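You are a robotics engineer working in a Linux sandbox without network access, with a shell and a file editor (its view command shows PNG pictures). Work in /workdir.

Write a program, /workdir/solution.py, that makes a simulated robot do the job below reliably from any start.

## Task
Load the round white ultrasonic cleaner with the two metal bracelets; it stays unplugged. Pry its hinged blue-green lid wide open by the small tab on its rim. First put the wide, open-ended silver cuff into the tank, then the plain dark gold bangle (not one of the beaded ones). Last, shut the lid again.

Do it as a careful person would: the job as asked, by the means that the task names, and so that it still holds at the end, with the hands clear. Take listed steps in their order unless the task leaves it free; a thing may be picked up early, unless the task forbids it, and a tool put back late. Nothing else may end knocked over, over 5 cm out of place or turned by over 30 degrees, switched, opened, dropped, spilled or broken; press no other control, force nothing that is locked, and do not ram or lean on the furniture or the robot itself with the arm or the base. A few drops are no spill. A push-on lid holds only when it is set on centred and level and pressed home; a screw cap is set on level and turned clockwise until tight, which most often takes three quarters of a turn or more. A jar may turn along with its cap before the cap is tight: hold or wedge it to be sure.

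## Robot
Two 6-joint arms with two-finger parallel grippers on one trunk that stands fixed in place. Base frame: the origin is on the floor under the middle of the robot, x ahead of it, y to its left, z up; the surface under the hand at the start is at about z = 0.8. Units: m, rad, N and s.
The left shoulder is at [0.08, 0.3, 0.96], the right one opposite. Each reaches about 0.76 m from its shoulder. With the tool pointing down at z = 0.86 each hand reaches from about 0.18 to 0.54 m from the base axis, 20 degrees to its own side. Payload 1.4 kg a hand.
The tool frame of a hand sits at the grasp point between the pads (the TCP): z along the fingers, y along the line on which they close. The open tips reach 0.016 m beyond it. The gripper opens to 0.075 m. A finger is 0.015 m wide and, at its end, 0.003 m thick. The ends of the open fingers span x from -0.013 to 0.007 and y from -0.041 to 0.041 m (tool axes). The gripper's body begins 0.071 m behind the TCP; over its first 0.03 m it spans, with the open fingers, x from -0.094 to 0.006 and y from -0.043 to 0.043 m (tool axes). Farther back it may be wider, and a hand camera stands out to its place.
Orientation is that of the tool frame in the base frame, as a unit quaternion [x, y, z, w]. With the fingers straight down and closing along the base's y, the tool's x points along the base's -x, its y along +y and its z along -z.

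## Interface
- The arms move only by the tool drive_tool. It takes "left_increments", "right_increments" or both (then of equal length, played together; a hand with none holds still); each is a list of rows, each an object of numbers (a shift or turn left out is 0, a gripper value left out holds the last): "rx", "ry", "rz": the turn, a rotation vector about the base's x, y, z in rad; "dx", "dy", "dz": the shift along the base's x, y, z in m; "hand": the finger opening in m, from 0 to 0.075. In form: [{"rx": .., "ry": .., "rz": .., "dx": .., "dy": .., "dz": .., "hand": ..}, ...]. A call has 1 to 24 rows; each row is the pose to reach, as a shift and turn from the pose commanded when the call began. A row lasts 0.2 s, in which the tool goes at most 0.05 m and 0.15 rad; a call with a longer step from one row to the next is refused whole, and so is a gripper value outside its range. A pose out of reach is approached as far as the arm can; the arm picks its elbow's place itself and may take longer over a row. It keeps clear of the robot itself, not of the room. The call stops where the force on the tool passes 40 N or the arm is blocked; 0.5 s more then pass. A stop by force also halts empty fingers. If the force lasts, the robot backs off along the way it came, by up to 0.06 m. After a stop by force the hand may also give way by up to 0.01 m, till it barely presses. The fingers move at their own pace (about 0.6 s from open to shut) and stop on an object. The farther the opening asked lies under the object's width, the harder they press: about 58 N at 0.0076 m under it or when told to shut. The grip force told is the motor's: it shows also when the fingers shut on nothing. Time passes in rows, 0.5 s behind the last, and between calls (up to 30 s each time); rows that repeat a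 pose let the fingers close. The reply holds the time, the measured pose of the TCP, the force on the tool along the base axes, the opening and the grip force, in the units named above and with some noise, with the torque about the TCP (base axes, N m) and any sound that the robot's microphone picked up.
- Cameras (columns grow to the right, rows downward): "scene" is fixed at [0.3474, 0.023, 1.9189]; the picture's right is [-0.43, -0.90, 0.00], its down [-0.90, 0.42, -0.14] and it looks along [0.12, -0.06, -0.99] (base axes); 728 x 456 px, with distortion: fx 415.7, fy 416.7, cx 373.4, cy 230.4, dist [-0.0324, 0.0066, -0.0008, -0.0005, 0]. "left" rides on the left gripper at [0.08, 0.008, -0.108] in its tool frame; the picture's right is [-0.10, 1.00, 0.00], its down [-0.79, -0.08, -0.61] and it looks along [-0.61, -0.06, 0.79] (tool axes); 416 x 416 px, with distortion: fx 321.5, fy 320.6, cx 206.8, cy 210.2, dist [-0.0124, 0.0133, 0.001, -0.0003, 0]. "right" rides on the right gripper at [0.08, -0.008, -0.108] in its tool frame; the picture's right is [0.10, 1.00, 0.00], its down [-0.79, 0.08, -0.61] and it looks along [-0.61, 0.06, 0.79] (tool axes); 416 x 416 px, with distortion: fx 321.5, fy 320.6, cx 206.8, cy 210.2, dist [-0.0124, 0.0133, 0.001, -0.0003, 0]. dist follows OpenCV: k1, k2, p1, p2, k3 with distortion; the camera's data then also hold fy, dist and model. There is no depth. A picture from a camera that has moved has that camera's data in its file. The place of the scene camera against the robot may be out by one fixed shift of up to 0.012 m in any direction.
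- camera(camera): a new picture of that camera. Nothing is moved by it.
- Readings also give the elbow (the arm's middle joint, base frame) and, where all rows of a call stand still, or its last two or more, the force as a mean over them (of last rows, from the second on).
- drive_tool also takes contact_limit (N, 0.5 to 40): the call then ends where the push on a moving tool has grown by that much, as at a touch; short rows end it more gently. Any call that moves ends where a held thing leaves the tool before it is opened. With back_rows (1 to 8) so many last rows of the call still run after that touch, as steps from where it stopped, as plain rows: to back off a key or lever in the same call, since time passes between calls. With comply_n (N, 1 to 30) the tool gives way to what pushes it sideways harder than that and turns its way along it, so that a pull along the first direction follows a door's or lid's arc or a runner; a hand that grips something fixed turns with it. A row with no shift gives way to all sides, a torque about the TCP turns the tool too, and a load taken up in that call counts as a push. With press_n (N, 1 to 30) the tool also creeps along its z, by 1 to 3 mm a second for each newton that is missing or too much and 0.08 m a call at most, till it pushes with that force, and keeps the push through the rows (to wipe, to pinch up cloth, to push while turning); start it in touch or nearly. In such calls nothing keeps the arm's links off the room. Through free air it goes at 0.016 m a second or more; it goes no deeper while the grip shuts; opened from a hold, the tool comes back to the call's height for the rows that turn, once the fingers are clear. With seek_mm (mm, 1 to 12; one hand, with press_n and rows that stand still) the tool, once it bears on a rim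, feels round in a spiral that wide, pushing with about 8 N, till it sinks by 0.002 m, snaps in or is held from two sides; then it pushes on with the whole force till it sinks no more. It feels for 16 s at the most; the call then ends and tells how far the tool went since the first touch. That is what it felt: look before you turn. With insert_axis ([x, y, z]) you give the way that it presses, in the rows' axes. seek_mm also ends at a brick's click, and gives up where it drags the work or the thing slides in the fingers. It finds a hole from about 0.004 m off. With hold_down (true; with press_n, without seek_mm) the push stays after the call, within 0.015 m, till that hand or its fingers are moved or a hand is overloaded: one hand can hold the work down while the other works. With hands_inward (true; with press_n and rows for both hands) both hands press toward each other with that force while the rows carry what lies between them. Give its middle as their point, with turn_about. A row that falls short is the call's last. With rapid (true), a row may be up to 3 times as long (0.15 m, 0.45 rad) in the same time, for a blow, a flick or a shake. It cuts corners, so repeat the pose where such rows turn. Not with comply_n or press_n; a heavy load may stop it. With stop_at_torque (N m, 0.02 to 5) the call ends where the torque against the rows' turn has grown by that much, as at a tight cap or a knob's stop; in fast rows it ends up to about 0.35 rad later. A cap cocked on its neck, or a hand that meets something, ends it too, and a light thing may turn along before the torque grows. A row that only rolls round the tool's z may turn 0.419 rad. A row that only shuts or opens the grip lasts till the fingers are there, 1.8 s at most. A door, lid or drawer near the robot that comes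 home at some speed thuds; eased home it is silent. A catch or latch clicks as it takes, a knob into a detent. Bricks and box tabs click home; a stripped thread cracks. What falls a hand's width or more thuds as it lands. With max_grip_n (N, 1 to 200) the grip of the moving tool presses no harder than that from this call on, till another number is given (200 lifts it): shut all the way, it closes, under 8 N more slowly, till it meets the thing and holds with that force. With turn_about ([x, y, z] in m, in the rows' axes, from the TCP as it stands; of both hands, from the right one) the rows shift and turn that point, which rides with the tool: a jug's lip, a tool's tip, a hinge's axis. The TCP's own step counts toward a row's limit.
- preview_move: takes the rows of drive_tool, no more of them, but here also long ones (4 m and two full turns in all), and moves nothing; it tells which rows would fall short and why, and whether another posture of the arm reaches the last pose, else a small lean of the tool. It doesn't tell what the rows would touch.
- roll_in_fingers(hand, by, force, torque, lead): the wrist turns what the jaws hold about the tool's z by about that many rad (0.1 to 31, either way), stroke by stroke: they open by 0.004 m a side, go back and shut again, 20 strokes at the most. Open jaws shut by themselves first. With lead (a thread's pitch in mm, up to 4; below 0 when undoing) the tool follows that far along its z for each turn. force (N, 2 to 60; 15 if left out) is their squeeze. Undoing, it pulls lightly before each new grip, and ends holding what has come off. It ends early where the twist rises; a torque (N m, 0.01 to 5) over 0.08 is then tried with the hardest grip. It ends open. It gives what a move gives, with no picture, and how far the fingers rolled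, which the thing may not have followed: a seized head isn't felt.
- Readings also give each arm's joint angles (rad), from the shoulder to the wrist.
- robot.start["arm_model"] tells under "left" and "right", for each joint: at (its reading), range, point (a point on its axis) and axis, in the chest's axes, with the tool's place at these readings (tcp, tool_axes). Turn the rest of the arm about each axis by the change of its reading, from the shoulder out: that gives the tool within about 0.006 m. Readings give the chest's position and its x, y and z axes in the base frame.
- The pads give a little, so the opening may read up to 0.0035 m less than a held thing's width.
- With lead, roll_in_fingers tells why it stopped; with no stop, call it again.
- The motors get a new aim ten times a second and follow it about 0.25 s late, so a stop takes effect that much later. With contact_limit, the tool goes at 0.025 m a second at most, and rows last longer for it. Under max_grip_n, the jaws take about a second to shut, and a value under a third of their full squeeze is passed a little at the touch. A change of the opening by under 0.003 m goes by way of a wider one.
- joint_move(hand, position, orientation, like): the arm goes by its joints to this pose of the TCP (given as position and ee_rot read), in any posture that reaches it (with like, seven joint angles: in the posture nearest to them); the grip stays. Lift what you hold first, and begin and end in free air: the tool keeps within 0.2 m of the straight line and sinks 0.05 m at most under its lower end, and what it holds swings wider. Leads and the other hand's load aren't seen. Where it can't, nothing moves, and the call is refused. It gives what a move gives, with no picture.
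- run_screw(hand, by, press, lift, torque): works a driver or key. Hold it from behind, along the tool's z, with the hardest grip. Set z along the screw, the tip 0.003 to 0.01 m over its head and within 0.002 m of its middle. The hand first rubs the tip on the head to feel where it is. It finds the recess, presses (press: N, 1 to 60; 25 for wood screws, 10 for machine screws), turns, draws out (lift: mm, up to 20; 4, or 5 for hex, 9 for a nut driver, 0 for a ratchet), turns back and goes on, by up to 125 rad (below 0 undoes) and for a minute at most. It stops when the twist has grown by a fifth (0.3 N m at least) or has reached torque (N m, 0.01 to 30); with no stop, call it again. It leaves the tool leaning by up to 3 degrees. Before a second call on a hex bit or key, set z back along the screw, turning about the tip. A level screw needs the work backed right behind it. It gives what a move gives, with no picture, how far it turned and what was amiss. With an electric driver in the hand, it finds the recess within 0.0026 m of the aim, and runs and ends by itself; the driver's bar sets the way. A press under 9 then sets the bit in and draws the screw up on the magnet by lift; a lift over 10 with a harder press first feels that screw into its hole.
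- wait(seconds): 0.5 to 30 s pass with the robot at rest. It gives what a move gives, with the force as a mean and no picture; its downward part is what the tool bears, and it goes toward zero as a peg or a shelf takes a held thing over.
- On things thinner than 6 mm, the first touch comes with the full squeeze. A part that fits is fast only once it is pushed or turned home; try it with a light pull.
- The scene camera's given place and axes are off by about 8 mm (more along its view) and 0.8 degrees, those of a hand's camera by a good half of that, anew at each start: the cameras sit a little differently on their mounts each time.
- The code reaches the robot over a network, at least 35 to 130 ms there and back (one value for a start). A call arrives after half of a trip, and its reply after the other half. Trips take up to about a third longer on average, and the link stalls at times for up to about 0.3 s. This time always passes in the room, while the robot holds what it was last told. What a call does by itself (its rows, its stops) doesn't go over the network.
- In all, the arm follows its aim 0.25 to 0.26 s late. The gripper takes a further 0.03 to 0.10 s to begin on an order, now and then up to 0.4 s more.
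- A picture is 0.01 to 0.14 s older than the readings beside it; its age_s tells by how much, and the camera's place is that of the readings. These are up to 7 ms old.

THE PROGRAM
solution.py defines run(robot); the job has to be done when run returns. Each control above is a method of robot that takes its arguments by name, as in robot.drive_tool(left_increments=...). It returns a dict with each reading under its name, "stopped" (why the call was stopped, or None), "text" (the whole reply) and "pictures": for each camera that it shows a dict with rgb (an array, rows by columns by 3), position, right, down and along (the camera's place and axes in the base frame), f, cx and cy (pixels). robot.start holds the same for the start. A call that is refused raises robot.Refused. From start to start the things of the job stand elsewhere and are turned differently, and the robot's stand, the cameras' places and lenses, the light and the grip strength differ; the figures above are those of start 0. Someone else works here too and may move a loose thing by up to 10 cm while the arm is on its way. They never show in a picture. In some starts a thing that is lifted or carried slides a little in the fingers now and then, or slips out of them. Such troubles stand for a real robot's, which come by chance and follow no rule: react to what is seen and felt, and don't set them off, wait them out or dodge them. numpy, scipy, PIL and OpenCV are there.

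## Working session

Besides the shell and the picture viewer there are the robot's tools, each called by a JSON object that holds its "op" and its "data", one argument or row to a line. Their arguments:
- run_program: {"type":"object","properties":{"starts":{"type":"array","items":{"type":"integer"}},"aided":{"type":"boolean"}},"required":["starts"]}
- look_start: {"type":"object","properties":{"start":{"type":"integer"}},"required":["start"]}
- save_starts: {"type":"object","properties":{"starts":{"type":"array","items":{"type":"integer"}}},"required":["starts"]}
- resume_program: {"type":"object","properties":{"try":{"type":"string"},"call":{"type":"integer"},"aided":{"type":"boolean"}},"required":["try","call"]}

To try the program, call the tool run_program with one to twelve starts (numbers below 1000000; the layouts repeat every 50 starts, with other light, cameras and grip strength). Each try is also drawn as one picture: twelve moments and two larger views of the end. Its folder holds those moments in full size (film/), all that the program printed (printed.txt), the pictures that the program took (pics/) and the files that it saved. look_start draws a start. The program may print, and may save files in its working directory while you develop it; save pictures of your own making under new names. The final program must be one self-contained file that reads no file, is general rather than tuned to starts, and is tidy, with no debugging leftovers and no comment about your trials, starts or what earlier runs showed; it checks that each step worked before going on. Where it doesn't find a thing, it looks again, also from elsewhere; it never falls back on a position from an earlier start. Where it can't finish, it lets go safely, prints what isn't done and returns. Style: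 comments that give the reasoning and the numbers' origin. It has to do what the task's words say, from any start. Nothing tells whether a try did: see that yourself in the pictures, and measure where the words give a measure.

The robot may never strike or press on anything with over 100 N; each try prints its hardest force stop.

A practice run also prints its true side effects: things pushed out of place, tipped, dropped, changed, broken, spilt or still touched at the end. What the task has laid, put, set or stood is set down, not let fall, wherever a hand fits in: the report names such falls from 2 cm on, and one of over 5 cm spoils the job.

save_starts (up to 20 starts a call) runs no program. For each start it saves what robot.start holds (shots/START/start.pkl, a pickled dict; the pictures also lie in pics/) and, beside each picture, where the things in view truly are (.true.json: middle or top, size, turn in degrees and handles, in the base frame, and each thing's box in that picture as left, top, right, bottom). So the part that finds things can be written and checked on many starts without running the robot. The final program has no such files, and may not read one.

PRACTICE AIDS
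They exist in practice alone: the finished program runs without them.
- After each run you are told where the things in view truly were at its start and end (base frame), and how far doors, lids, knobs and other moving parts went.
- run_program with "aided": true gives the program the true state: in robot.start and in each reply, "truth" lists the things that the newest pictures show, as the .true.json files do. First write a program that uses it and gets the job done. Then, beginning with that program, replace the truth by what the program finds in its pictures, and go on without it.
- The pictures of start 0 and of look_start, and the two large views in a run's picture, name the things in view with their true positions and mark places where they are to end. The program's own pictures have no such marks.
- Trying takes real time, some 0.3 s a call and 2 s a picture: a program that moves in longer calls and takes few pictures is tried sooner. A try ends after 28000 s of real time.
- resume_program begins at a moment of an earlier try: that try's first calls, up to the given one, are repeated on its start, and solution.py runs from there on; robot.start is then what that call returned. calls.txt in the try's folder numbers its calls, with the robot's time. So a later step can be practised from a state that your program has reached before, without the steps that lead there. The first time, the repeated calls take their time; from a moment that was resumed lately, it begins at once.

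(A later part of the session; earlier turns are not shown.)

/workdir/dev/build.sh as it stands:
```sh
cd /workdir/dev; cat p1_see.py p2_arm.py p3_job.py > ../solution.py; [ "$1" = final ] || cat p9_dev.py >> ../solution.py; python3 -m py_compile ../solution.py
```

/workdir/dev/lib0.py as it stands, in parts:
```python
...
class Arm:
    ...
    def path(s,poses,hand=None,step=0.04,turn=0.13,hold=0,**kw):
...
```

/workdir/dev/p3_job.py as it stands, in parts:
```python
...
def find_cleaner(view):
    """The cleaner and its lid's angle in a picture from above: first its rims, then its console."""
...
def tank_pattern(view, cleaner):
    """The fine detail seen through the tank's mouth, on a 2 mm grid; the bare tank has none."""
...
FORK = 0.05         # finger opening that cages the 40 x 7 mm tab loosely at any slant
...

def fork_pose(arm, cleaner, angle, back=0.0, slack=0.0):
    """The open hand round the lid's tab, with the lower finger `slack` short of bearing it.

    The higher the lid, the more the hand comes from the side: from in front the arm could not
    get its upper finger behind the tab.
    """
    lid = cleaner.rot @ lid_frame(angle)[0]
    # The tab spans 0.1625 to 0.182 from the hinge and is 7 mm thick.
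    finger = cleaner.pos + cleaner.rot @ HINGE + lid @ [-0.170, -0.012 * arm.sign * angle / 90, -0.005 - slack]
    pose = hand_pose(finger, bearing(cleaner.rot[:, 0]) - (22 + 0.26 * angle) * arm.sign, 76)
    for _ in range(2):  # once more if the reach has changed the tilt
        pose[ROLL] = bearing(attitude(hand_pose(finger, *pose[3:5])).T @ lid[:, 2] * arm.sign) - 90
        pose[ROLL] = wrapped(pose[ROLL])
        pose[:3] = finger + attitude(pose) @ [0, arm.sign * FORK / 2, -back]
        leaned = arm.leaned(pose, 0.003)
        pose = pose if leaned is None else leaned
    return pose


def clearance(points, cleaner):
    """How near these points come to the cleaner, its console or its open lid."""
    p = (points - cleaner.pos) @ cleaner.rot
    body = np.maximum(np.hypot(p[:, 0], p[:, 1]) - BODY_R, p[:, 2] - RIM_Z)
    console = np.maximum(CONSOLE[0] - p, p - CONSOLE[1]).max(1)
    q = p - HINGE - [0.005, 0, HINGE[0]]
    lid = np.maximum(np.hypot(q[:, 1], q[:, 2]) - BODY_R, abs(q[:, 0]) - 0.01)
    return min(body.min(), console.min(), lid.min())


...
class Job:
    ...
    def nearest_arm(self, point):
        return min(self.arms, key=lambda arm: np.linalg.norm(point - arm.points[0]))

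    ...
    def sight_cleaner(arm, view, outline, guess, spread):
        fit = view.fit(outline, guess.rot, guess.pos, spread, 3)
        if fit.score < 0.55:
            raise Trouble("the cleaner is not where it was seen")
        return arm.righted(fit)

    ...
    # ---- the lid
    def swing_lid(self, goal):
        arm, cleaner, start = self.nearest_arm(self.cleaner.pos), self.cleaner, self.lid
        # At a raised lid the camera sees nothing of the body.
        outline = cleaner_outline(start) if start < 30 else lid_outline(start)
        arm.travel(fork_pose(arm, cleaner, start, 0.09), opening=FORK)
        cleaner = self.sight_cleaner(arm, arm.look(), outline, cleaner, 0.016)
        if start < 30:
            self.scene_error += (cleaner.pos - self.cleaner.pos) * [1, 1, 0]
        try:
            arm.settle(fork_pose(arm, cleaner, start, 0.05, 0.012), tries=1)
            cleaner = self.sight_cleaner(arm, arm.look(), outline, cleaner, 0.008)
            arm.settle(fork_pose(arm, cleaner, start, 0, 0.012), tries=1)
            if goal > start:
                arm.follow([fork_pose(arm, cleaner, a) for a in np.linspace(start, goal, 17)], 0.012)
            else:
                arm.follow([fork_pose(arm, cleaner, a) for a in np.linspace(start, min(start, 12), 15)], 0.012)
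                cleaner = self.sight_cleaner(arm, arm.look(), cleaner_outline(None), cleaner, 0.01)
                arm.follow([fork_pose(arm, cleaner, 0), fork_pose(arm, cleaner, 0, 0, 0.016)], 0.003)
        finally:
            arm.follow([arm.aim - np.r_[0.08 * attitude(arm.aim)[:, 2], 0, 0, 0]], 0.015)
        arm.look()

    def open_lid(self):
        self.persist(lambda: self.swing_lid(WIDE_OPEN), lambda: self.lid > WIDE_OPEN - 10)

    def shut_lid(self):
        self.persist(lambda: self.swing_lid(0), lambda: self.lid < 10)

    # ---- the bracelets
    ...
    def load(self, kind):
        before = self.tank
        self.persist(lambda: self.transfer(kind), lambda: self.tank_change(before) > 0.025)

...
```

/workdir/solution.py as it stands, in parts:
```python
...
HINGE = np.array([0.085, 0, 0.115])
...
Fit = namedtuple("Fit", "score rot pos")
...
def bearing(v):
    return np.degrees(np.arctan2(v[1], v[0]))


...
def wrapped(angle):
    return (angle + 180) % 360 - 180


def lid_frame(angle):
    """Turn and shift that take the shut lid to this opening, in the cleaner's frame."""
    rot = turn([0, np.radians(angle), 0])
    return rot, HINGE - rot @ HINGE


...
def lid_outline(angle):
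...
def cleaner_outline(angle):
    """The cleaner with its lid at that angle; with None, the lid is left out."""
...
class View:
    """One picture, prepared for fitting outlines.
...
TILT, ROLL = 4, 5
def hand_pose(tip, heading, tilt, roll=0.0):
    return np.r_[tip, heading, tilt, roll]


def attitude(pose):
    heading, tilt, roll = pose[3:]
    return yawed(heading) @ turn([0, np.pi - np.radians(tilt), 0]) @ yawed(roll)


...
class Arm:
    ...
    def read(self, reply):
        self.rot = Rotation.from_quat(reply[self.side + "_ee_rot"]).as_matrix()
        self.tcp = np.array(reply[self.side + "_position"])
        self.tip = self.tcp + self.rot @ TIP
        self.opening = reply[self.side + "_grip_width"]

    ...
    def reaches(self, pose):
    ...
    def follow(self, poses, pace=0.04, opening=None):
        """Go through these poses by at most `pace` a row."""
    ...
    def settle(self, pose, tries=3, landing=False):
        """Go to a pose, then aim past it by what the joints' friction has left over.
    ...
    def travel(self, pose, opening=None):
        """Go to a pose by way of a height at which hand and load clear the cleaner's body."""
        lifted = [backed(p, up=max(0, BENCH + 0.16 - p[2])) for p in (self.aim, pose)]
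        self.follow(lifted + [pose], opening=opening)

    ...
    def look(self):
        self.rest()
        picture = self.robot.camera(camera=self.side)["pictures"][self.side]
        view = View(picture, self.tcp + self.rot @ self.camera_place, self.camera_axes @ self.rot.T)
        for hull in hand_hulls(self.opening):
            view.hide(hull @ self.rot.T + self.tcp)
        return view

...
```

{"op": "run_program", "data": {
  "starts": [0,1,4,5,6,7,8,9],
  "aided": true
}}

```text
start 0: the program ran to its end; ended at 221 s after 130 calls; force stops 0; side effects: none; picture: runs/012_start0/film.png
truly, at the start (base frame, m): cleaner lid middle [0.559, 0.0, 0.916], turned to -0.0 degrees (shut 0.0, open 100.0); silver cuff middle [0.56, -0.232, 0.812], turned 33.0 degrees; gold bangle middle [0.407, 0.184, 0.806], turned 55.0 degrees; plain brass bar middle [0.645, 0.38, 0.803], turned -90.0 degrees; flower brooch middle [0.672, 0.195, 0.81], turned -90.0 degrees; cleaner start key middle [0.459, 0.0, 0.854], slid to -0.0 (shut 0.0, open 0.002); repair tray middle [0.7, 0.2, 0.807], turned -90.0 degrees; ultrasonic cleaner middle [0.543, 0.0, 0.855], turned -90.0 degrees; flower glass bead middle [0.744, -0.296, 0.808], turned 18.0 degrees; flat oval glass bead middle [0.755, -0.325, 0.807], turned -38.0 degrees; bronze coin bead middle [0.764, -0.285, 0.806], turned -115.0 degrees; sponge middle [0.69, 0.52, 0.816]; faceted crystal bead middle [0.771, -0.329, 0.809], turned -100.0 degrees; packet of two rings middle [0.786, -0.411, 0.817], turned -138.0 degrees; water jug middle [0.82, 0.38, 0.872], turned 0.0 degrees; bead board middle [0.82, -0.3, 0.808], turned -90.0 degrees
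truly, at the end (base frame, m): cleaner lid middle [0.559, 0.0, 0.916], turned to -0.0 degrees (shut 0.0, open 100.0); silver cuff middle [0.563, 0.015, 0.867], turned 57.0 degrees; cleaner tank top [0.56, 0.0, 0.855], turned -90.0 degrees; gold bangle middle [0.563, -0.011, 0.877], turned 43.0 degrees
truly, parts that move: cleaner lid turns from 0 (shut) to 100 (open) degrees: -0 at the start, -0 to 92.7 on the way, -0 at the end; cleaner start key slides from 0 (shut) to 2 (open) mm: -0 at the start, -0 to -0 on the way, -0 at the end
L0 L94 L94 t0.056 L94 t0.216 L73 L0

start 1: the program ran to its end; ended at 165 s after 102 calls; force stops 0; side effects: none; picture: runs/012_start1/film.png
truly, at the start (base frame, m): cleaner lid middle [0.509, 0.0, 0.916], turned to -0.0 degrees (shut 0.0, open 100.0); silver cuff middle [0.473, -0.258, 0.812], turned -49.0 degrees; gold bangle middle [0.463, 0.187, 0.806], turned -13.0 degrees; plain brass bar middle [0.595, 0.38, 0.803], turned -90.0 degrees; flower brooch middle [0.622, 0.195, 0.81], turned -90.0 degrees; repair tray middle [0.65, 0.2, 0.807], turned -90.0 degrees; cleaner start key middle [0.409, 0.0, 0.854], slid to -0.0 (shut 0.0, open 0.002); flower glass bead middle [0.694, -0.296, 0.808], turned 18.0 degrees; foil glass bead middle [0.697, -0.282, 0.809], turned -98.0 degrees; ultrasonic cleaner middle [0.493, 0.0, 0.855], turned -90.0 degrees; flat oval glass bead middle [0.705, -0.325, 0.807], turned -38.0 degrees; heart bead middle [0.706, -0.269, 0.806], turned -82.0 degrees; bronze coin bead middle [0.714, -0.285, 0.806], turned -115.0 degrees; small heart bead middle [0.717, -0.299, 0.809], turned -20.0 degrees; faceted crystal bead middle [0.721, -0.329, 0.809], turned -100.0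 degrees; packet of two rings middle [0.736, -0.411, 0.817], turned -138.0 degrees
truly, at the end (base frame, m): cleaner lid middle [0.509, 0.0, 0.916], turned to -0.0 degrees (shut 0.0, open 100.0); silver cuff middle [0.528, -0.002, 0.867], turned -17.0 degrees; cleaner tank top [0.51, 0.0, 0.855], turned -90.0 degrees; gold bangle middle [0.515, -0.013, 0.878], turned -35.0 degrees
truly, parts that move: cleaner lid turns from 0 (shut) to 100 (open) degrees: -0 at the start, -0 to 91.7 on the way, -0 at the end; cleaner start key slides from 0 (shut) to 2 (open) mm: -0 at the start, -0 to -0 on the way, -0 at the end
L0 L90 L90 t0.086 L90 t0.255 L0

start 4: the program ran to its end; ended at 236 s after 136 calls; force stops 0; side effects: none; picture: runs/012_start4/film.png
truly, at the start (base frame, m): cleaner lid middle [0.559, 0.0, 0.916], turned to -0.0 degrees (shut 0.0, open 100.0); silver cuff middle [0.408, -0.134, 0.812], turned -49.0 degrees; gold bangle middle [0.554, 0.22, 0.806], turned 99.0 degrees; plain brass bar middle [0.645, 0.38, 0.803], turned -90.0 degrees; flower brooch middle [0.672, 0.195, 0.81], turned -90.0 degrees; cleaner start key middle [0.459, 0.0, 0.854], slid to -0.0 (shut 0.0, open 0.002); repair tray middle [0.7, 0.2, 0.807], turned -90.0 degrees; ultrasonic cleaner middle [0.543, 0.0, 0.855], turned -90.0 degrees; flower glass bead middle [0.744, -0.296, 0.808], turned 18.0 degrees; foil glass bead middle [0.747, -0.282, 0.809], turned -98.0 degrees; flat oval glass bead middle [0.755, -0.325, 0.807], turned -38.0 degrees; sponge middle [0.69, 0.52, 0.816]; heart bead middle [0.756, -0.269, 0.806], turned -82.0 degrees; bronze coin bead middle [0.764, -0.285, 0.806], turned -115.0 degrees; faceted crystal bead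 middle [0.771, -0.329, 0.809], turned -100.0 degrees; packet of two rings middle [0.786, -0.411, 0.817], turned -138.0 degrees
truly, at the end (base frame, m): cleaner lid middle [0.559, 0.0, 0.916], turned to -0.0 degrees (shut 0.0, open 100.0); silver cuff middle [0.576, 0.0, 0.867], turned -42.0 degrees; cleaner tank top [0.56, 0.0, 0.855], turned -90.0 degrees; gold bangle middle [0.565, -0.015, 0.873], turned 75.0 degrees
truly, parts that move: cleaner lid turns from 0 (shut) to 100 (open) degrees: -0 at the start, -0 to 90.2 on the way, -0 at the end; cleaner start key slides from 0 (shut) to 2 (open) mm: -0 at the start, -0 to -0 on the way, -0 at the end
L0 L90 Looking again: the silver cuff is not where it was seen.
L90 t0.020 L90 t0.091 L90 t0.240 L71 L0

start 5: the program ran to its end; ended at 208 s after 128 calls; force stops 0; side effects: none; picture: runs/012_start5/film.png
truly, at the start (base frame, m): cleaner lid middle [0.559, -0.05, 0.916], turned to -0.0 degrees (shut 0.0, open 100.0); silver cuff middle [0.41, -0.309, 0.812], turned -46.0 degrees; gold bangle middle [0.572, 0.231, 0.806], turned -105.0 degrees; cleaner start key middle [0.459, -0.05, 0.854], slid to -0.0 (shut 0.0, open 0.002); plain brass bar middle [0.645, 0.33, 0.803], turned -90.0 degrees; ultrasonic cleaner middle [0.543, -0.05, 0.855], turned -90.0 degrees; flower brooch middle [0.672, 0.145, 0.81], turned -90.0 degrees; repair tray middle [0.7, 0.15, 0.807], turned -90.0 degrees; flower glass bead middle [0.744, -0.346, 0.808], turned 18.0 degrees; foil glass bead middle [0.747, -0.332, 0.809], turned -98.0 degrees; heart bead middle [0.756, -0.319, 0.806], turned -82.0 degrees; flat oval glass bead middle [0.755, -0.375, 0.807], turned -38.0 degrees; bronze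 coin bead middle [0.764, -0.335, 0.806], turned -115.0 degrees; small heart bead middle [0.767, -0.349, 0.809], turned -20.0 degrees; faceted crystal bead middle [0.771, -0.379, 0.809], turned -100.0 degrees; water jug middle [0.82, 0.33, 0.872], turned 0.0 degrees
truly, at the end (base frame, m): cleaner lid middle [0.559, -0.05, 0.916], turned to -0.0 degrees (shut 0.0, open 100.0); silver cuff middle [0.576, -0.056, 0.867], turned -24.0 degrees; cleaner tank top [0.56, -0.05, 0.855], turned -90.0 degrees; gold bangle middle [0.567, -0.064, 0.878], turned -143.0 degrees
truly, parts that move: cleaner lid turns from 0 (shut) to 100 (open) degrees: -0 at the start, -0 to 93.5 on the way, -0 at the end; cleaner start key slides from 0 (shut) to 2 (open) mm: -0 at the start, -0 to -0 on the way, -0 at the end
L0 L93 L93 t0.078 L93 t0.283 L65 L0

start 6: the program ran to its end; ended at 164 s after 104 calls; force stops 0; side effects: none; picture: runs/012_start6/film.png
truly, at the start (base frame, m): cleaner lid middle [0.609, 0.0, 0.916], turned to -0.0 degrees (shut 0.0, open 100.0); silver cuff middle [0.495, -0.266, 0.812], turned 14.0 degrees; gold bangle middle [0.633, 0.187, 0.806], turned -175.0 degrees; cleaner start key middle [0.509, 0.0, 0.854], slid to -0.0 (shut 0.0, open 0.002); flower brooch middle [0.722, 0.195, 0.81], turned -90.0 degrees; ultrasonic cleaner middle [0.593, 0.0, 0.855], turned -90.0 degrees; repair tray middle [0.75, 0.2, 0.807], turned -90.0 degrees; flower glass bead middle [0.794, -0.296, 0.808], turned 18.0 degrees; foil glass bead middle [0.797, -0.282, 0.809], turned -98.0 degrees; flat oval glass bead middle [0.805, -0.325, 0.807], turned -38.0 degrees; heart bead middle [0.806, -0.269, 0.806], turned -82.0 degrees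; bronze coin bead middle [0.814, -0.285, 0.806], turned -115.0 degrees; small heart bead middle [0.817, -0.299, 0.809], turned -20.0 degrees; faceted crystal bead middle [0.821, -0.329, 0.809], turned -100.0 degrees
truly, at the end (base frame, m): cleaner lid middle [0.609, 0.0, 0.916], turned to -0.0 degrees (shut 0.0, open 100.0)
truly, parts that move: cleaner lid turns from 0 (shut) to 100 (open) degrees: -0 at the start, -0 to 92.8 on the way, -0 at the end; cleaner start key slides from 0 (shut) to 2 (open) mm: -0 at the start, -0 to -0 on the way, -0 at the end
L0 L92 L92 t0.069 L92 t0.223 L0

start 7: the program crashed; ended at 378 s after 219 calls; force stops 0; side effects: none; picture: runs/012_start7/film.png
truly, at the start (base frame, m): cleaner lid middle [0.509, 0.0, 0.916], turned to -0.0 degrees (shut 0.0, open 100.0); silver cuff middle [0.502, -0.145, 0.812], turned 151.0 degrees; gold bangle middle [0.476, 0.141, 0.806], turned 113.0 degrees; plain brass bar middle [0.595, 0.38, 0.803], turned -90.0 degrees; flower brooch middle [0.622, 0.195, 0.81], turned -90.0 degrees; repair tray middle [0.65, 0.2, 0.807], turned -90.0 degrees; cleaner start key middle [0.409, 0.0, 0.854], slid to -0.0 (shut 0.0, open 0.002); flower glass bead middle [0.694, -0.296, 0.808], turned 18.0 degrees; foil glass bead middle [0.697, -0.282, 0.809], turned -98.0 degrees; ultrasonic cleaner middle [0.493, 0.0, 0.855], turned -90.0 degrees; flat oval glass bead middle [0.705, -0.325, 0.807], turned -38.0 degrees; heart bead middle [0.706, -0.269, 0.806], turned -82.0 degrees; bronze coin bead middle [0.714, -0.285, 0.806], turned -115.0 degrees; sponge middle [0.64, 0.52, 0.816]; small heart bead middle [0.717, -0.299, 0.809], turned -20.0 degrees; faceted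 crystal bead middle [0.721, -0.329, 0.809], turned -100.0 degrees
truly, at the end (base frame, m): cleaner lid middle [0.577, 0.0, 0.998], turned to 78.1 degrees (shut 0.0, open 100.0); silver cuff middle [0.517, 0.018, 0.867], turned 166.0 degrees; cleaner tank top [0.51, 0.0, 0.855], turned -90.0 degrees; gold bangle middle [0.509, 0.0, 0.873], turned 114.0 degrees; plain brass bar middle [0.595, 0.38, 0.803], turned -90.0 degrees
truly, parts that move: cleaner lid turns from 0 (shut) to 100 (open) degrees: -0 at the start, -0 to 91.4 on the way, 78.1 at the end; cleaner start key slides from 0 (shut) to 2 (open) mm: -0 at the start, -0 to -0 on the way, -0 at the end
L0 L92 L92 t0.096 L92 t0.136 L79 L79 L79 L79 L79 L78 Traceback (most recent call last):
  File "<frozen runpy>", line 203, in _run_module_as_main
  File "<frozen runpy>", line 88, in _run_code
  File "solution.py", line 887, in run
    try: _run(_Robot(robot))
         ~~~~^^^^^^^^^^^^^^^
  File "solution.py", line 837, in run
    job.shut_lid()
    ~~~~~~~~~~~~^^
  File "solution.py", line 779, in shut_lid
    self.persist(lambda: self.swing_lid(0), lambda: self.lid < 10)
    ~~~~~~~~~~~~^^^^^^^^^^^^^^^^^^^^^^^^^^^^^^^^^^^^^^^^^^^^^^^^^^
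  File "solution.py", line 713, in persist
    raise Trouble("six attempts failed")
<run_path>.Trouble: six attempts failed

start 8: the program crashed; ended at 389 s after 225 calls; force stops 0; side effects: none; picture: runs/012_start8/film.png
truly, at the start (base frame, m): cleaner lid middle [0.509, -0.05, 0.916], turned to -0.0 degrees (shut 0.0, open 100.0); silver cuff middle [0.48, -0.237, 0.812], turned 30.0 degrees; gold bangle middle [0.505, 0.211, 0.806], turned -95.0 degrees; plain brass bar middle [0.595, 0.33, 0.803], turned -90.0 degrees; cleaner start key middle [0.409, -0.05, 0.854], slid to -0.0 (shut 0.0, open 0.002); ultrasonic cleaner middle [0.493, -0.05, 0.855], turned -90.0 degrees; flower brooch middle [0.622, 0.145, 0.81], turned -90.0 degrees; sponge middle [0.64, 0.47, 0.816]; repair tray middle [0.65, 0.15, 0.807], turned -90.0 degrees; flower glass bead middle [0.694, -0.346, 0.808], turned 18.0 degrees; foil glass bead middle [0.697, -0.332, 0.809], turned -98.0 degrees; heart bead middle [0.706, -0.319, 0.806], turned -82.0 degrees; flat oval glass bead middle [0.705, -0.375, 0.807], turned -38.0 degrees; bronze coin bead middle [0.714, -0.335, 0.806], turned -115.0 degrees; small heart bead middle [0.717, -0.349, 0.809], turned -20.0 degrees; faceted crystal bead middle [0.721, -0.379, 0.809], turned -100.0 degrees
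truly, at the end (base frame, m): cleaner lid middle [0.551, -0.05, 0.988], turned to 59.0 degrees (shut 0.0, open 100.0); silver cuff middle [0.514, -0.03, 0.867], turned 64.0 degrees; cleaner tank top [0.51, -0.05, 0.855], turned -90.0 degrees; gold bangle middle [0.509, -0.06, 0.876], turned -116.0 degrees
truly, parts that move: cleaner lid turns from 0 (shut) to 100 (open) degrees: -0 at the start, -0 to 95.7 on the way, 59 at the end; cleaner start key slides from 0 (shut) to 2 (open) mm: -0 at the start, -0 to -0 on the way, -0 at the end; glue remover spray trigger turns from 0 (shut) to 20 (open) degrees: -0 at the start, -0 to -0 on the way, -0 at the end
L0 L96 Looking again: the silver cuff is not where it was seen.
L96 t0.022 L96 t0.083 L96 t0.275 L81 L76 L72 L66 L60 L60 Traceback (most recent call last):
  File "<frozen runpy>", line 203, in _run_module_as_main
  File "<frozen runpy>", line 88, in _run_code
  File "solution.py", line 887, in run
    try: _run(_Robot(robot))
         ~~~~^^^^^^^^^^^^^^^
  File "solution.py", line 837, in run
    job.shut_lid()
    ~~~~~~~~~~~~^^
  File "solution.py", line 779, in shut_lid
    self.persist(lambda: self.swing_lid(0), lambda: self.lid < 10)
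    ~~~~~~~~~~~~^^^^^^^^^^^^^^^^^^^^^^^^^^^^^^^^^^^^^^^^^^^^^^^^^^
  File "solution.py", line 713, in persist
    raise Trouble("six attempts failed")
<run_path>.Trouble: six attempts failed

start 9: the program crashed; ended at 395 s after 219 calls; force stops 0; side effects: none; picture: runs/012_start9/film.png
truly, at the start (base frame, m): cleaner lid middle [0.559, 0.0, 0.916], turned to -0.0 degrees (shut 0.0, open 100.0); silver cuff middle [0.418, -0.268, 0.812], turned -96.0 degrees; gold bangle middle [0.583, 0.199, 0.806], turned 13.0 degrees; plain brass bar middle [0.645, 0.38, 0.803], turned -90.0 degrees; flower brooch middle [0.672, 0.195, 0.81], turned -90.0 degrees; repair tray middle [0.7, 0.2, 0.807], turned -90.0 degrees; ultrasonic cleaner middle [0.543, 0.0, 0.855], turned -90.0 degrees; flower glass bead middle [0.744, -0.296, 0.808], turned 18.0 degrees; foil glass bead middle [0.747, -0.282, 0.809], turned -98.0 degrees; flat oval glass bead middle [0.755, -0.325, 0.807], turned -38.0 degrees; heart bead middle [0.756, -0.269, 0.806], turned -82.0 degrees; bronze coin bead middle [0.764, -0.285, 0.806], turned -115.0 degrees; small heart bead middle [0.767, -0.299, 0.809], turned -20.0 degrees; faceted crystal bead middle [0.771, -0.329, 0.809], turned -100.0 degrees; packet of two rings middle [0.786, -0.411, 0.817], turned -138.0 degrees; bead board middle [0.82, -0.3, 0.808], turned -90.0 degrees
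truly, at the end (base frame, m): cleaner lid middle [0.622, 0.0, 0.997], turned to 74.6 degrees (shut 0.0, open 100.0); silver cuff middle [0.583, -0.006, 0.867], turned -65.0 degrees; cleaner tank top [0.56, 0.0, 0.855], turned -90.0 degrees; gold bangle middle [0.567, -0.014, 0.874], turned 2.0 degrees
truly, parts that move: cleaner lid turns from 0 (shut) to 100 (open) degrees: -0 at the start, -0 to 92.2 on the way, 74.6 at the end; cleaner start key slides from 0 (shut) to 2 (open) mm: -0 at the start, -0 to -0 on the way, -0 at the end
L0 L90 L92 t0.075 L93 t0.246 L79 L77 L76 L76 L76 L75 Traceback (most recent call last):
  File "<frozen runpy>", line 203, in _run_module_as_main
  File "<frozen runpy>", line 88, in _run_code
  File "solution.py", line 887, in run
    try: _run(_Robot(robot))
         ~~~~^^^^^^^^^^^^^^^
  File "solution.py", line 837, in run
    job.shut_lid()
    ~~~~~~~~~~~~^^
  File "solution.py", line 779, in shut_lid
    self.persist(lambda: self.swing_lid(0), lambda: self.lid < 10)
    ~~~~~~~~~~~~^^^^^^^^^^^^^^^^^^^^^^^^^^^^^^^^^^^^^^^^^^^^^^^^^^
  File "solution.py", line 713, in persist
    raise Trouble("six attempts failed")
<run_path>.Trouble: six attempts failed
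```

```bash
cd /workdir/dev && python3 - <<'E'
s=open('p3_job.py').read()
a=s.index("def fork_pose(");b=s.index("def clearance(")
s=s[:a]+'''def fork_pose(arm, cleaner, angle, shutting, back=0.0, slack=0.0):
    """The open hand round the lid's tab, with the lower finger `slack` short of bearing it.

    The higher the lid, the more the hand comes from the side: from in front the arm could not
    get its upper finger behind the tab.
    """
    lid = cleaner.rot @ lid_frame(angle)[0]
    tab = cleaner.pos + cleaner.rot @ HINGE + lid @ [-0.170, 0, -0.005 - slack]  # 12 mm in from its end
    # The hinge holds the lid above about 55 degrees and lets it sink below that. So in shutting,
    # first the upper finger belongs at the tab, to pull, and then the lower one, to ease it home.
    pulling = np.clip((angle - 15) / 30, 0, 1) if shutting else 0
    pose = hand_pose(tab, bearing(cleaner.rot[:, 0]) - (22 + 0.26 * angle) * arm.sign, 76)
    for _ in range(2):  # once more, since the reach may change the tilt
        across = attitude(hand_pose(tab, *pose[3:ROLL])).T @ lid[:, 2] * arm.sign
        pose[ROLL] = wrapped(bearing(across) - 90)
        gape = attitude(pose)[:, 1] * arm.sign * FORK
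        deeper = lid @ ([0.005, 0, 0] - (gape @ lid) * [1, 1, 0])
        pose[:3] = tab + gape / 2 + pulling * deeper - back * attitude(pose)[:, 2]
        leaned = arm.leaned(pose, 0.003)
        pose = pose if leaned is None else leaned
    return pose


'''+s[b:]
a=s.index("    def swing_lid(");b=s.index("    def open_lid(")
s=s[:a]+'''    def swing_lid(self, goal):
        arm, cleaner, start = self.nearest_arm(self.cleaner.pos), self.cleaner, self.lid

        def fork(angle, back=0.0, slack=0.0):
            return fork_pose(arm, cleaner, angle, goal < start, back, slack)

        # At a raised lid the camera sees nothing of the body.
        outline, slack = (cleaner_outline(start), 0.012) if start < 30 else (lid_outline(start), 0.002)
        arm.travel(fork(start, 0.11), opening=FORK)
        cleaner = self.sight_cleaner(arm, arm.look(), outline, cleaner, 0.016)
        if start < 30:
            self.scene_error += (cleaner.pos - self.cleaner.pos) * [1, 1, 0]
        try:
            arm.settle(fork(start, 0.05 if start < 30 else 0.085, slack), tries=1)
            cleaner = self.sight_cleaner(arm, arm.look(), outline, cleaner, 0.008)
            arm.settle(fork(start, 0, slack), tries=1)
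            if goal > start:
                arm.follow([fork(a) for a in np.linspace(start, goal, 17)], 0.012)
            else:
                arm.look()
                arm.follow([fork(a) for a in np.linspace(start, min(start, 12), 15)], 0.012)
                cleaner = self.sight_cleaner(arm, arm.look(), cleaner_outline(None), cleaner, 0.01)
                arm.follow([fork(0), fork(0, 0, 0.016)], 0.003)
        finally:
            arm.follow([arm.aim - np.r_[0.08 * attitude(arm.aim)[:, 2], 0, 0, 0]], 0.015)
        arm.look()

'''+s[b:]
s=s.replace("> 0.025)","> 0.038)")
open('p3_job.py','w').write(s)
E
sh build.sh; cat > t6.py <<'E'
import sys,pickle,json,time
sys.path.insert(0,'/workdir')
from solution import *
np.set_printoptions(precision=3,suppress=True,linewidth=200)
import os;os.chdir('/tmp')
class R: start=pickle.load(open('/workdir/shots/0/start.pkl','rb'))
arm=Arm(R,'left')
for x,y in ((.56,0.0),(.609,0),(.62,-0.005)):
    c=Fit(1,np.eye(3),np.array([x,y,.8]))
    for a in (30,48,60,72,85,95,100):
        p=fork_pose(arm,c,a,True);lid=lid_frame(a)[0]
        print(x,a,p,arm.reaches(p),[((p[:3]+s*attitude(p)[:,1]*FORK/2-c.pos-HINGE)@lid*1000).round() for s in (-1,1)])
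E
python3 t6.py
cat > t9.py <<'E'
import sys,pickle,json,time,glob
sys.path.insert(0,'/workdir')
from solution import *
np.set_printoptions(precision=3,suppress=True,linewidth=200)
for f in sorted(sum((glob.glob(f'/workdir/runs/{a}*/log.pkl') for a in sys.argv[1:]),[])):
    P=[]
    for n,k,r in pickle.load(open(f,'rb')):
        if k.get('camera')=='scene':
            v=View(r['pictures']['scene'],zoom=2);c,a=find_cleaner(v)
            if a>75:P.append((tank_pattern(v,c),c.score))
    print(f[14:-8],' | '.join('%.2f %.3f %.1f'%(q[1],np.percentile(abs(q[0]-p[0]),97),np.percentile(abs(q[0]-p[0]),97)/np.median(abs(q[0]-p[0]))) for p,q in zip(P,P[1:6])))
E
python3 t9.py 012
```

```text
0.56 30 [  0.51    0.      1.016 -29.8    76.     75.272] True [array([-163.,   -3.,   -5.]), array([-172.,    3.,   44.])]
0.56 48 [  0.553  -0.007   1.043 -34.48   76.     62.185] True [array([-148.,  -13.,   -5.]), array([-165.,    0.,   40.])]
0.56 60 [  0.581  -0.01    1.058 -37.6    76.     50.941] True [array([-146.,  -19.,   -5.]), array([-165.,    0.,   37.])]
0.56 72 [  0.611  -0.013   1.068 -40.72   76.     37.392] True [array([-147.,  -25.,   -5.]), array([-165.,    0.,   34.])]
0.56 85 [  0.645  -0.015   1.074 -44.1    76.     20.386] True [array([-151.,  -31.,   -5.]), array([-165.,    0.,   32.])]
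0.56 95 [  0.672  -0.017   1.074 -46.7    76.      6.353] True [array([-156.,  -33.,   -5.]), array([-165.,    0.,   31.])]
0.56 100 [  0.686  -0.017   1.072 -48.     76.     -0.71 ] True [array([-159.,  -34.,   -5.]), array([-165.,    0.,   32.])]
0.609 30 [  0.559   0.      1.016 -29.8    76.     75.272] True [array([-163.,   -3.,   -5.]), array([-172.,    3.,   44.])]
0.609 48 [  0.602  -0.007   1.043 -34.48   76.     62.185] True [array([-148.,  -13.,   -5.]), array([-165.,    0.,   40.])]
0.609 60 [  0.63   -0.01    1.058 -37.6    76.     50.941] True [array([-146.,  -19.,   -5.]), array([-165.,    0.,   37.])]
0.609 72 [  0.66   -0.013   1.068 -40.72   76.     37.392] True [array([-147.,  -25.,   -5.]), array([-165.,    0.,   34.])]
0.609 85 [  0.694  -0.015   1.074 -44.1    76.     20.386] True [array([-151.,  -31.,   -5.]), array([-165.,    0.,   32.])]
0.609 95 [  0.721  -0.017   1.078 -46.7    86.5    -2.155] True [array([-164.,  -34.,   -5.]), array([-165.,   -0.,   31.])]
0.609 100 [  0.737  -0.016   1.078 -48.     95.5   -14.195] True [array([-171.,  -32.,   -5.]), array([-165.,   -0.,   33.])]
0.62 30 [  0.57   -0.005   1.016 -29.8    76.     75.272] True [array([-163.,   -3.,   -5.]), array([-172.,    3.,   44.])]
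0.62 48 [  0.613  -0.012   1.043 -34.48   76.     62.185] True [array([-148.,  -13.,   -5.]), array([-165.,    0.,   40.])]
0.62 60 [  0.641  -0.015   1.058 -37.6    76.     50.941] True [array([-146.,  -19.,   -5.]), array([-165.,    0.,   37.])]
0.62 72 [  0.671  -0.018   1.068 -40.72   76.     37.392] True [array([-147.,  -25.,   -5.]), array([-165.,   -0.,   34.])]
0.62 85 [  0.704  -0.021   1.074 -44.1    77.5    19.09 ] True [array([-152.,  -31.,   -5.]), array([-165.,   -0.,   32.])]
0.62 95 [  0.733  -0.022   1.079 -46.7    92.5    -6.39 ] True [array([-167.,  -34.,   -5.]), array([-165.,   -0.,   32.])]
0.62 100 [  0.749  -0.02    1.08  -48.     98.5   -20.191] False [array([-175.,  -30.,   -5.]), array([-165.,   -0.,   34.])]
012_start0 0.85 0.056 4.6 | 0.85 0.216 8.4
012_start1 0.83 0.086 7.0 | 0.82 0.255 9.4
012_start4 0.97 0.020 3.2 | 0.98 0.093 6.1 | 0.97 0.240 9.4
012_start5 0.86 0.078 5.6 | 0.86 0.283 12.5
012_start6 0.93 0.069 7.7 | 0.93 0.223 8.6
012_start7 0.87 0.096 6.5 | 0.88 0.136 6.8 | 0.89 0.026 3.7 | 0.90 0.021 3.3 | 0.90 0.023 3.2
012_start8 0.93 0.022 3.6 | 0.94 0.082 6.4 | 0.94 0.275 10.0 | 0.93 0.035 3.8 | 0.90 0.028 3.5
012_start9 0.94 0.075 5.8 | 0.97 0.246 10.1 | 0.74 0.145 10.3 | 0.78 0.104 8.6 | 0.78 0.052 5.4
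```

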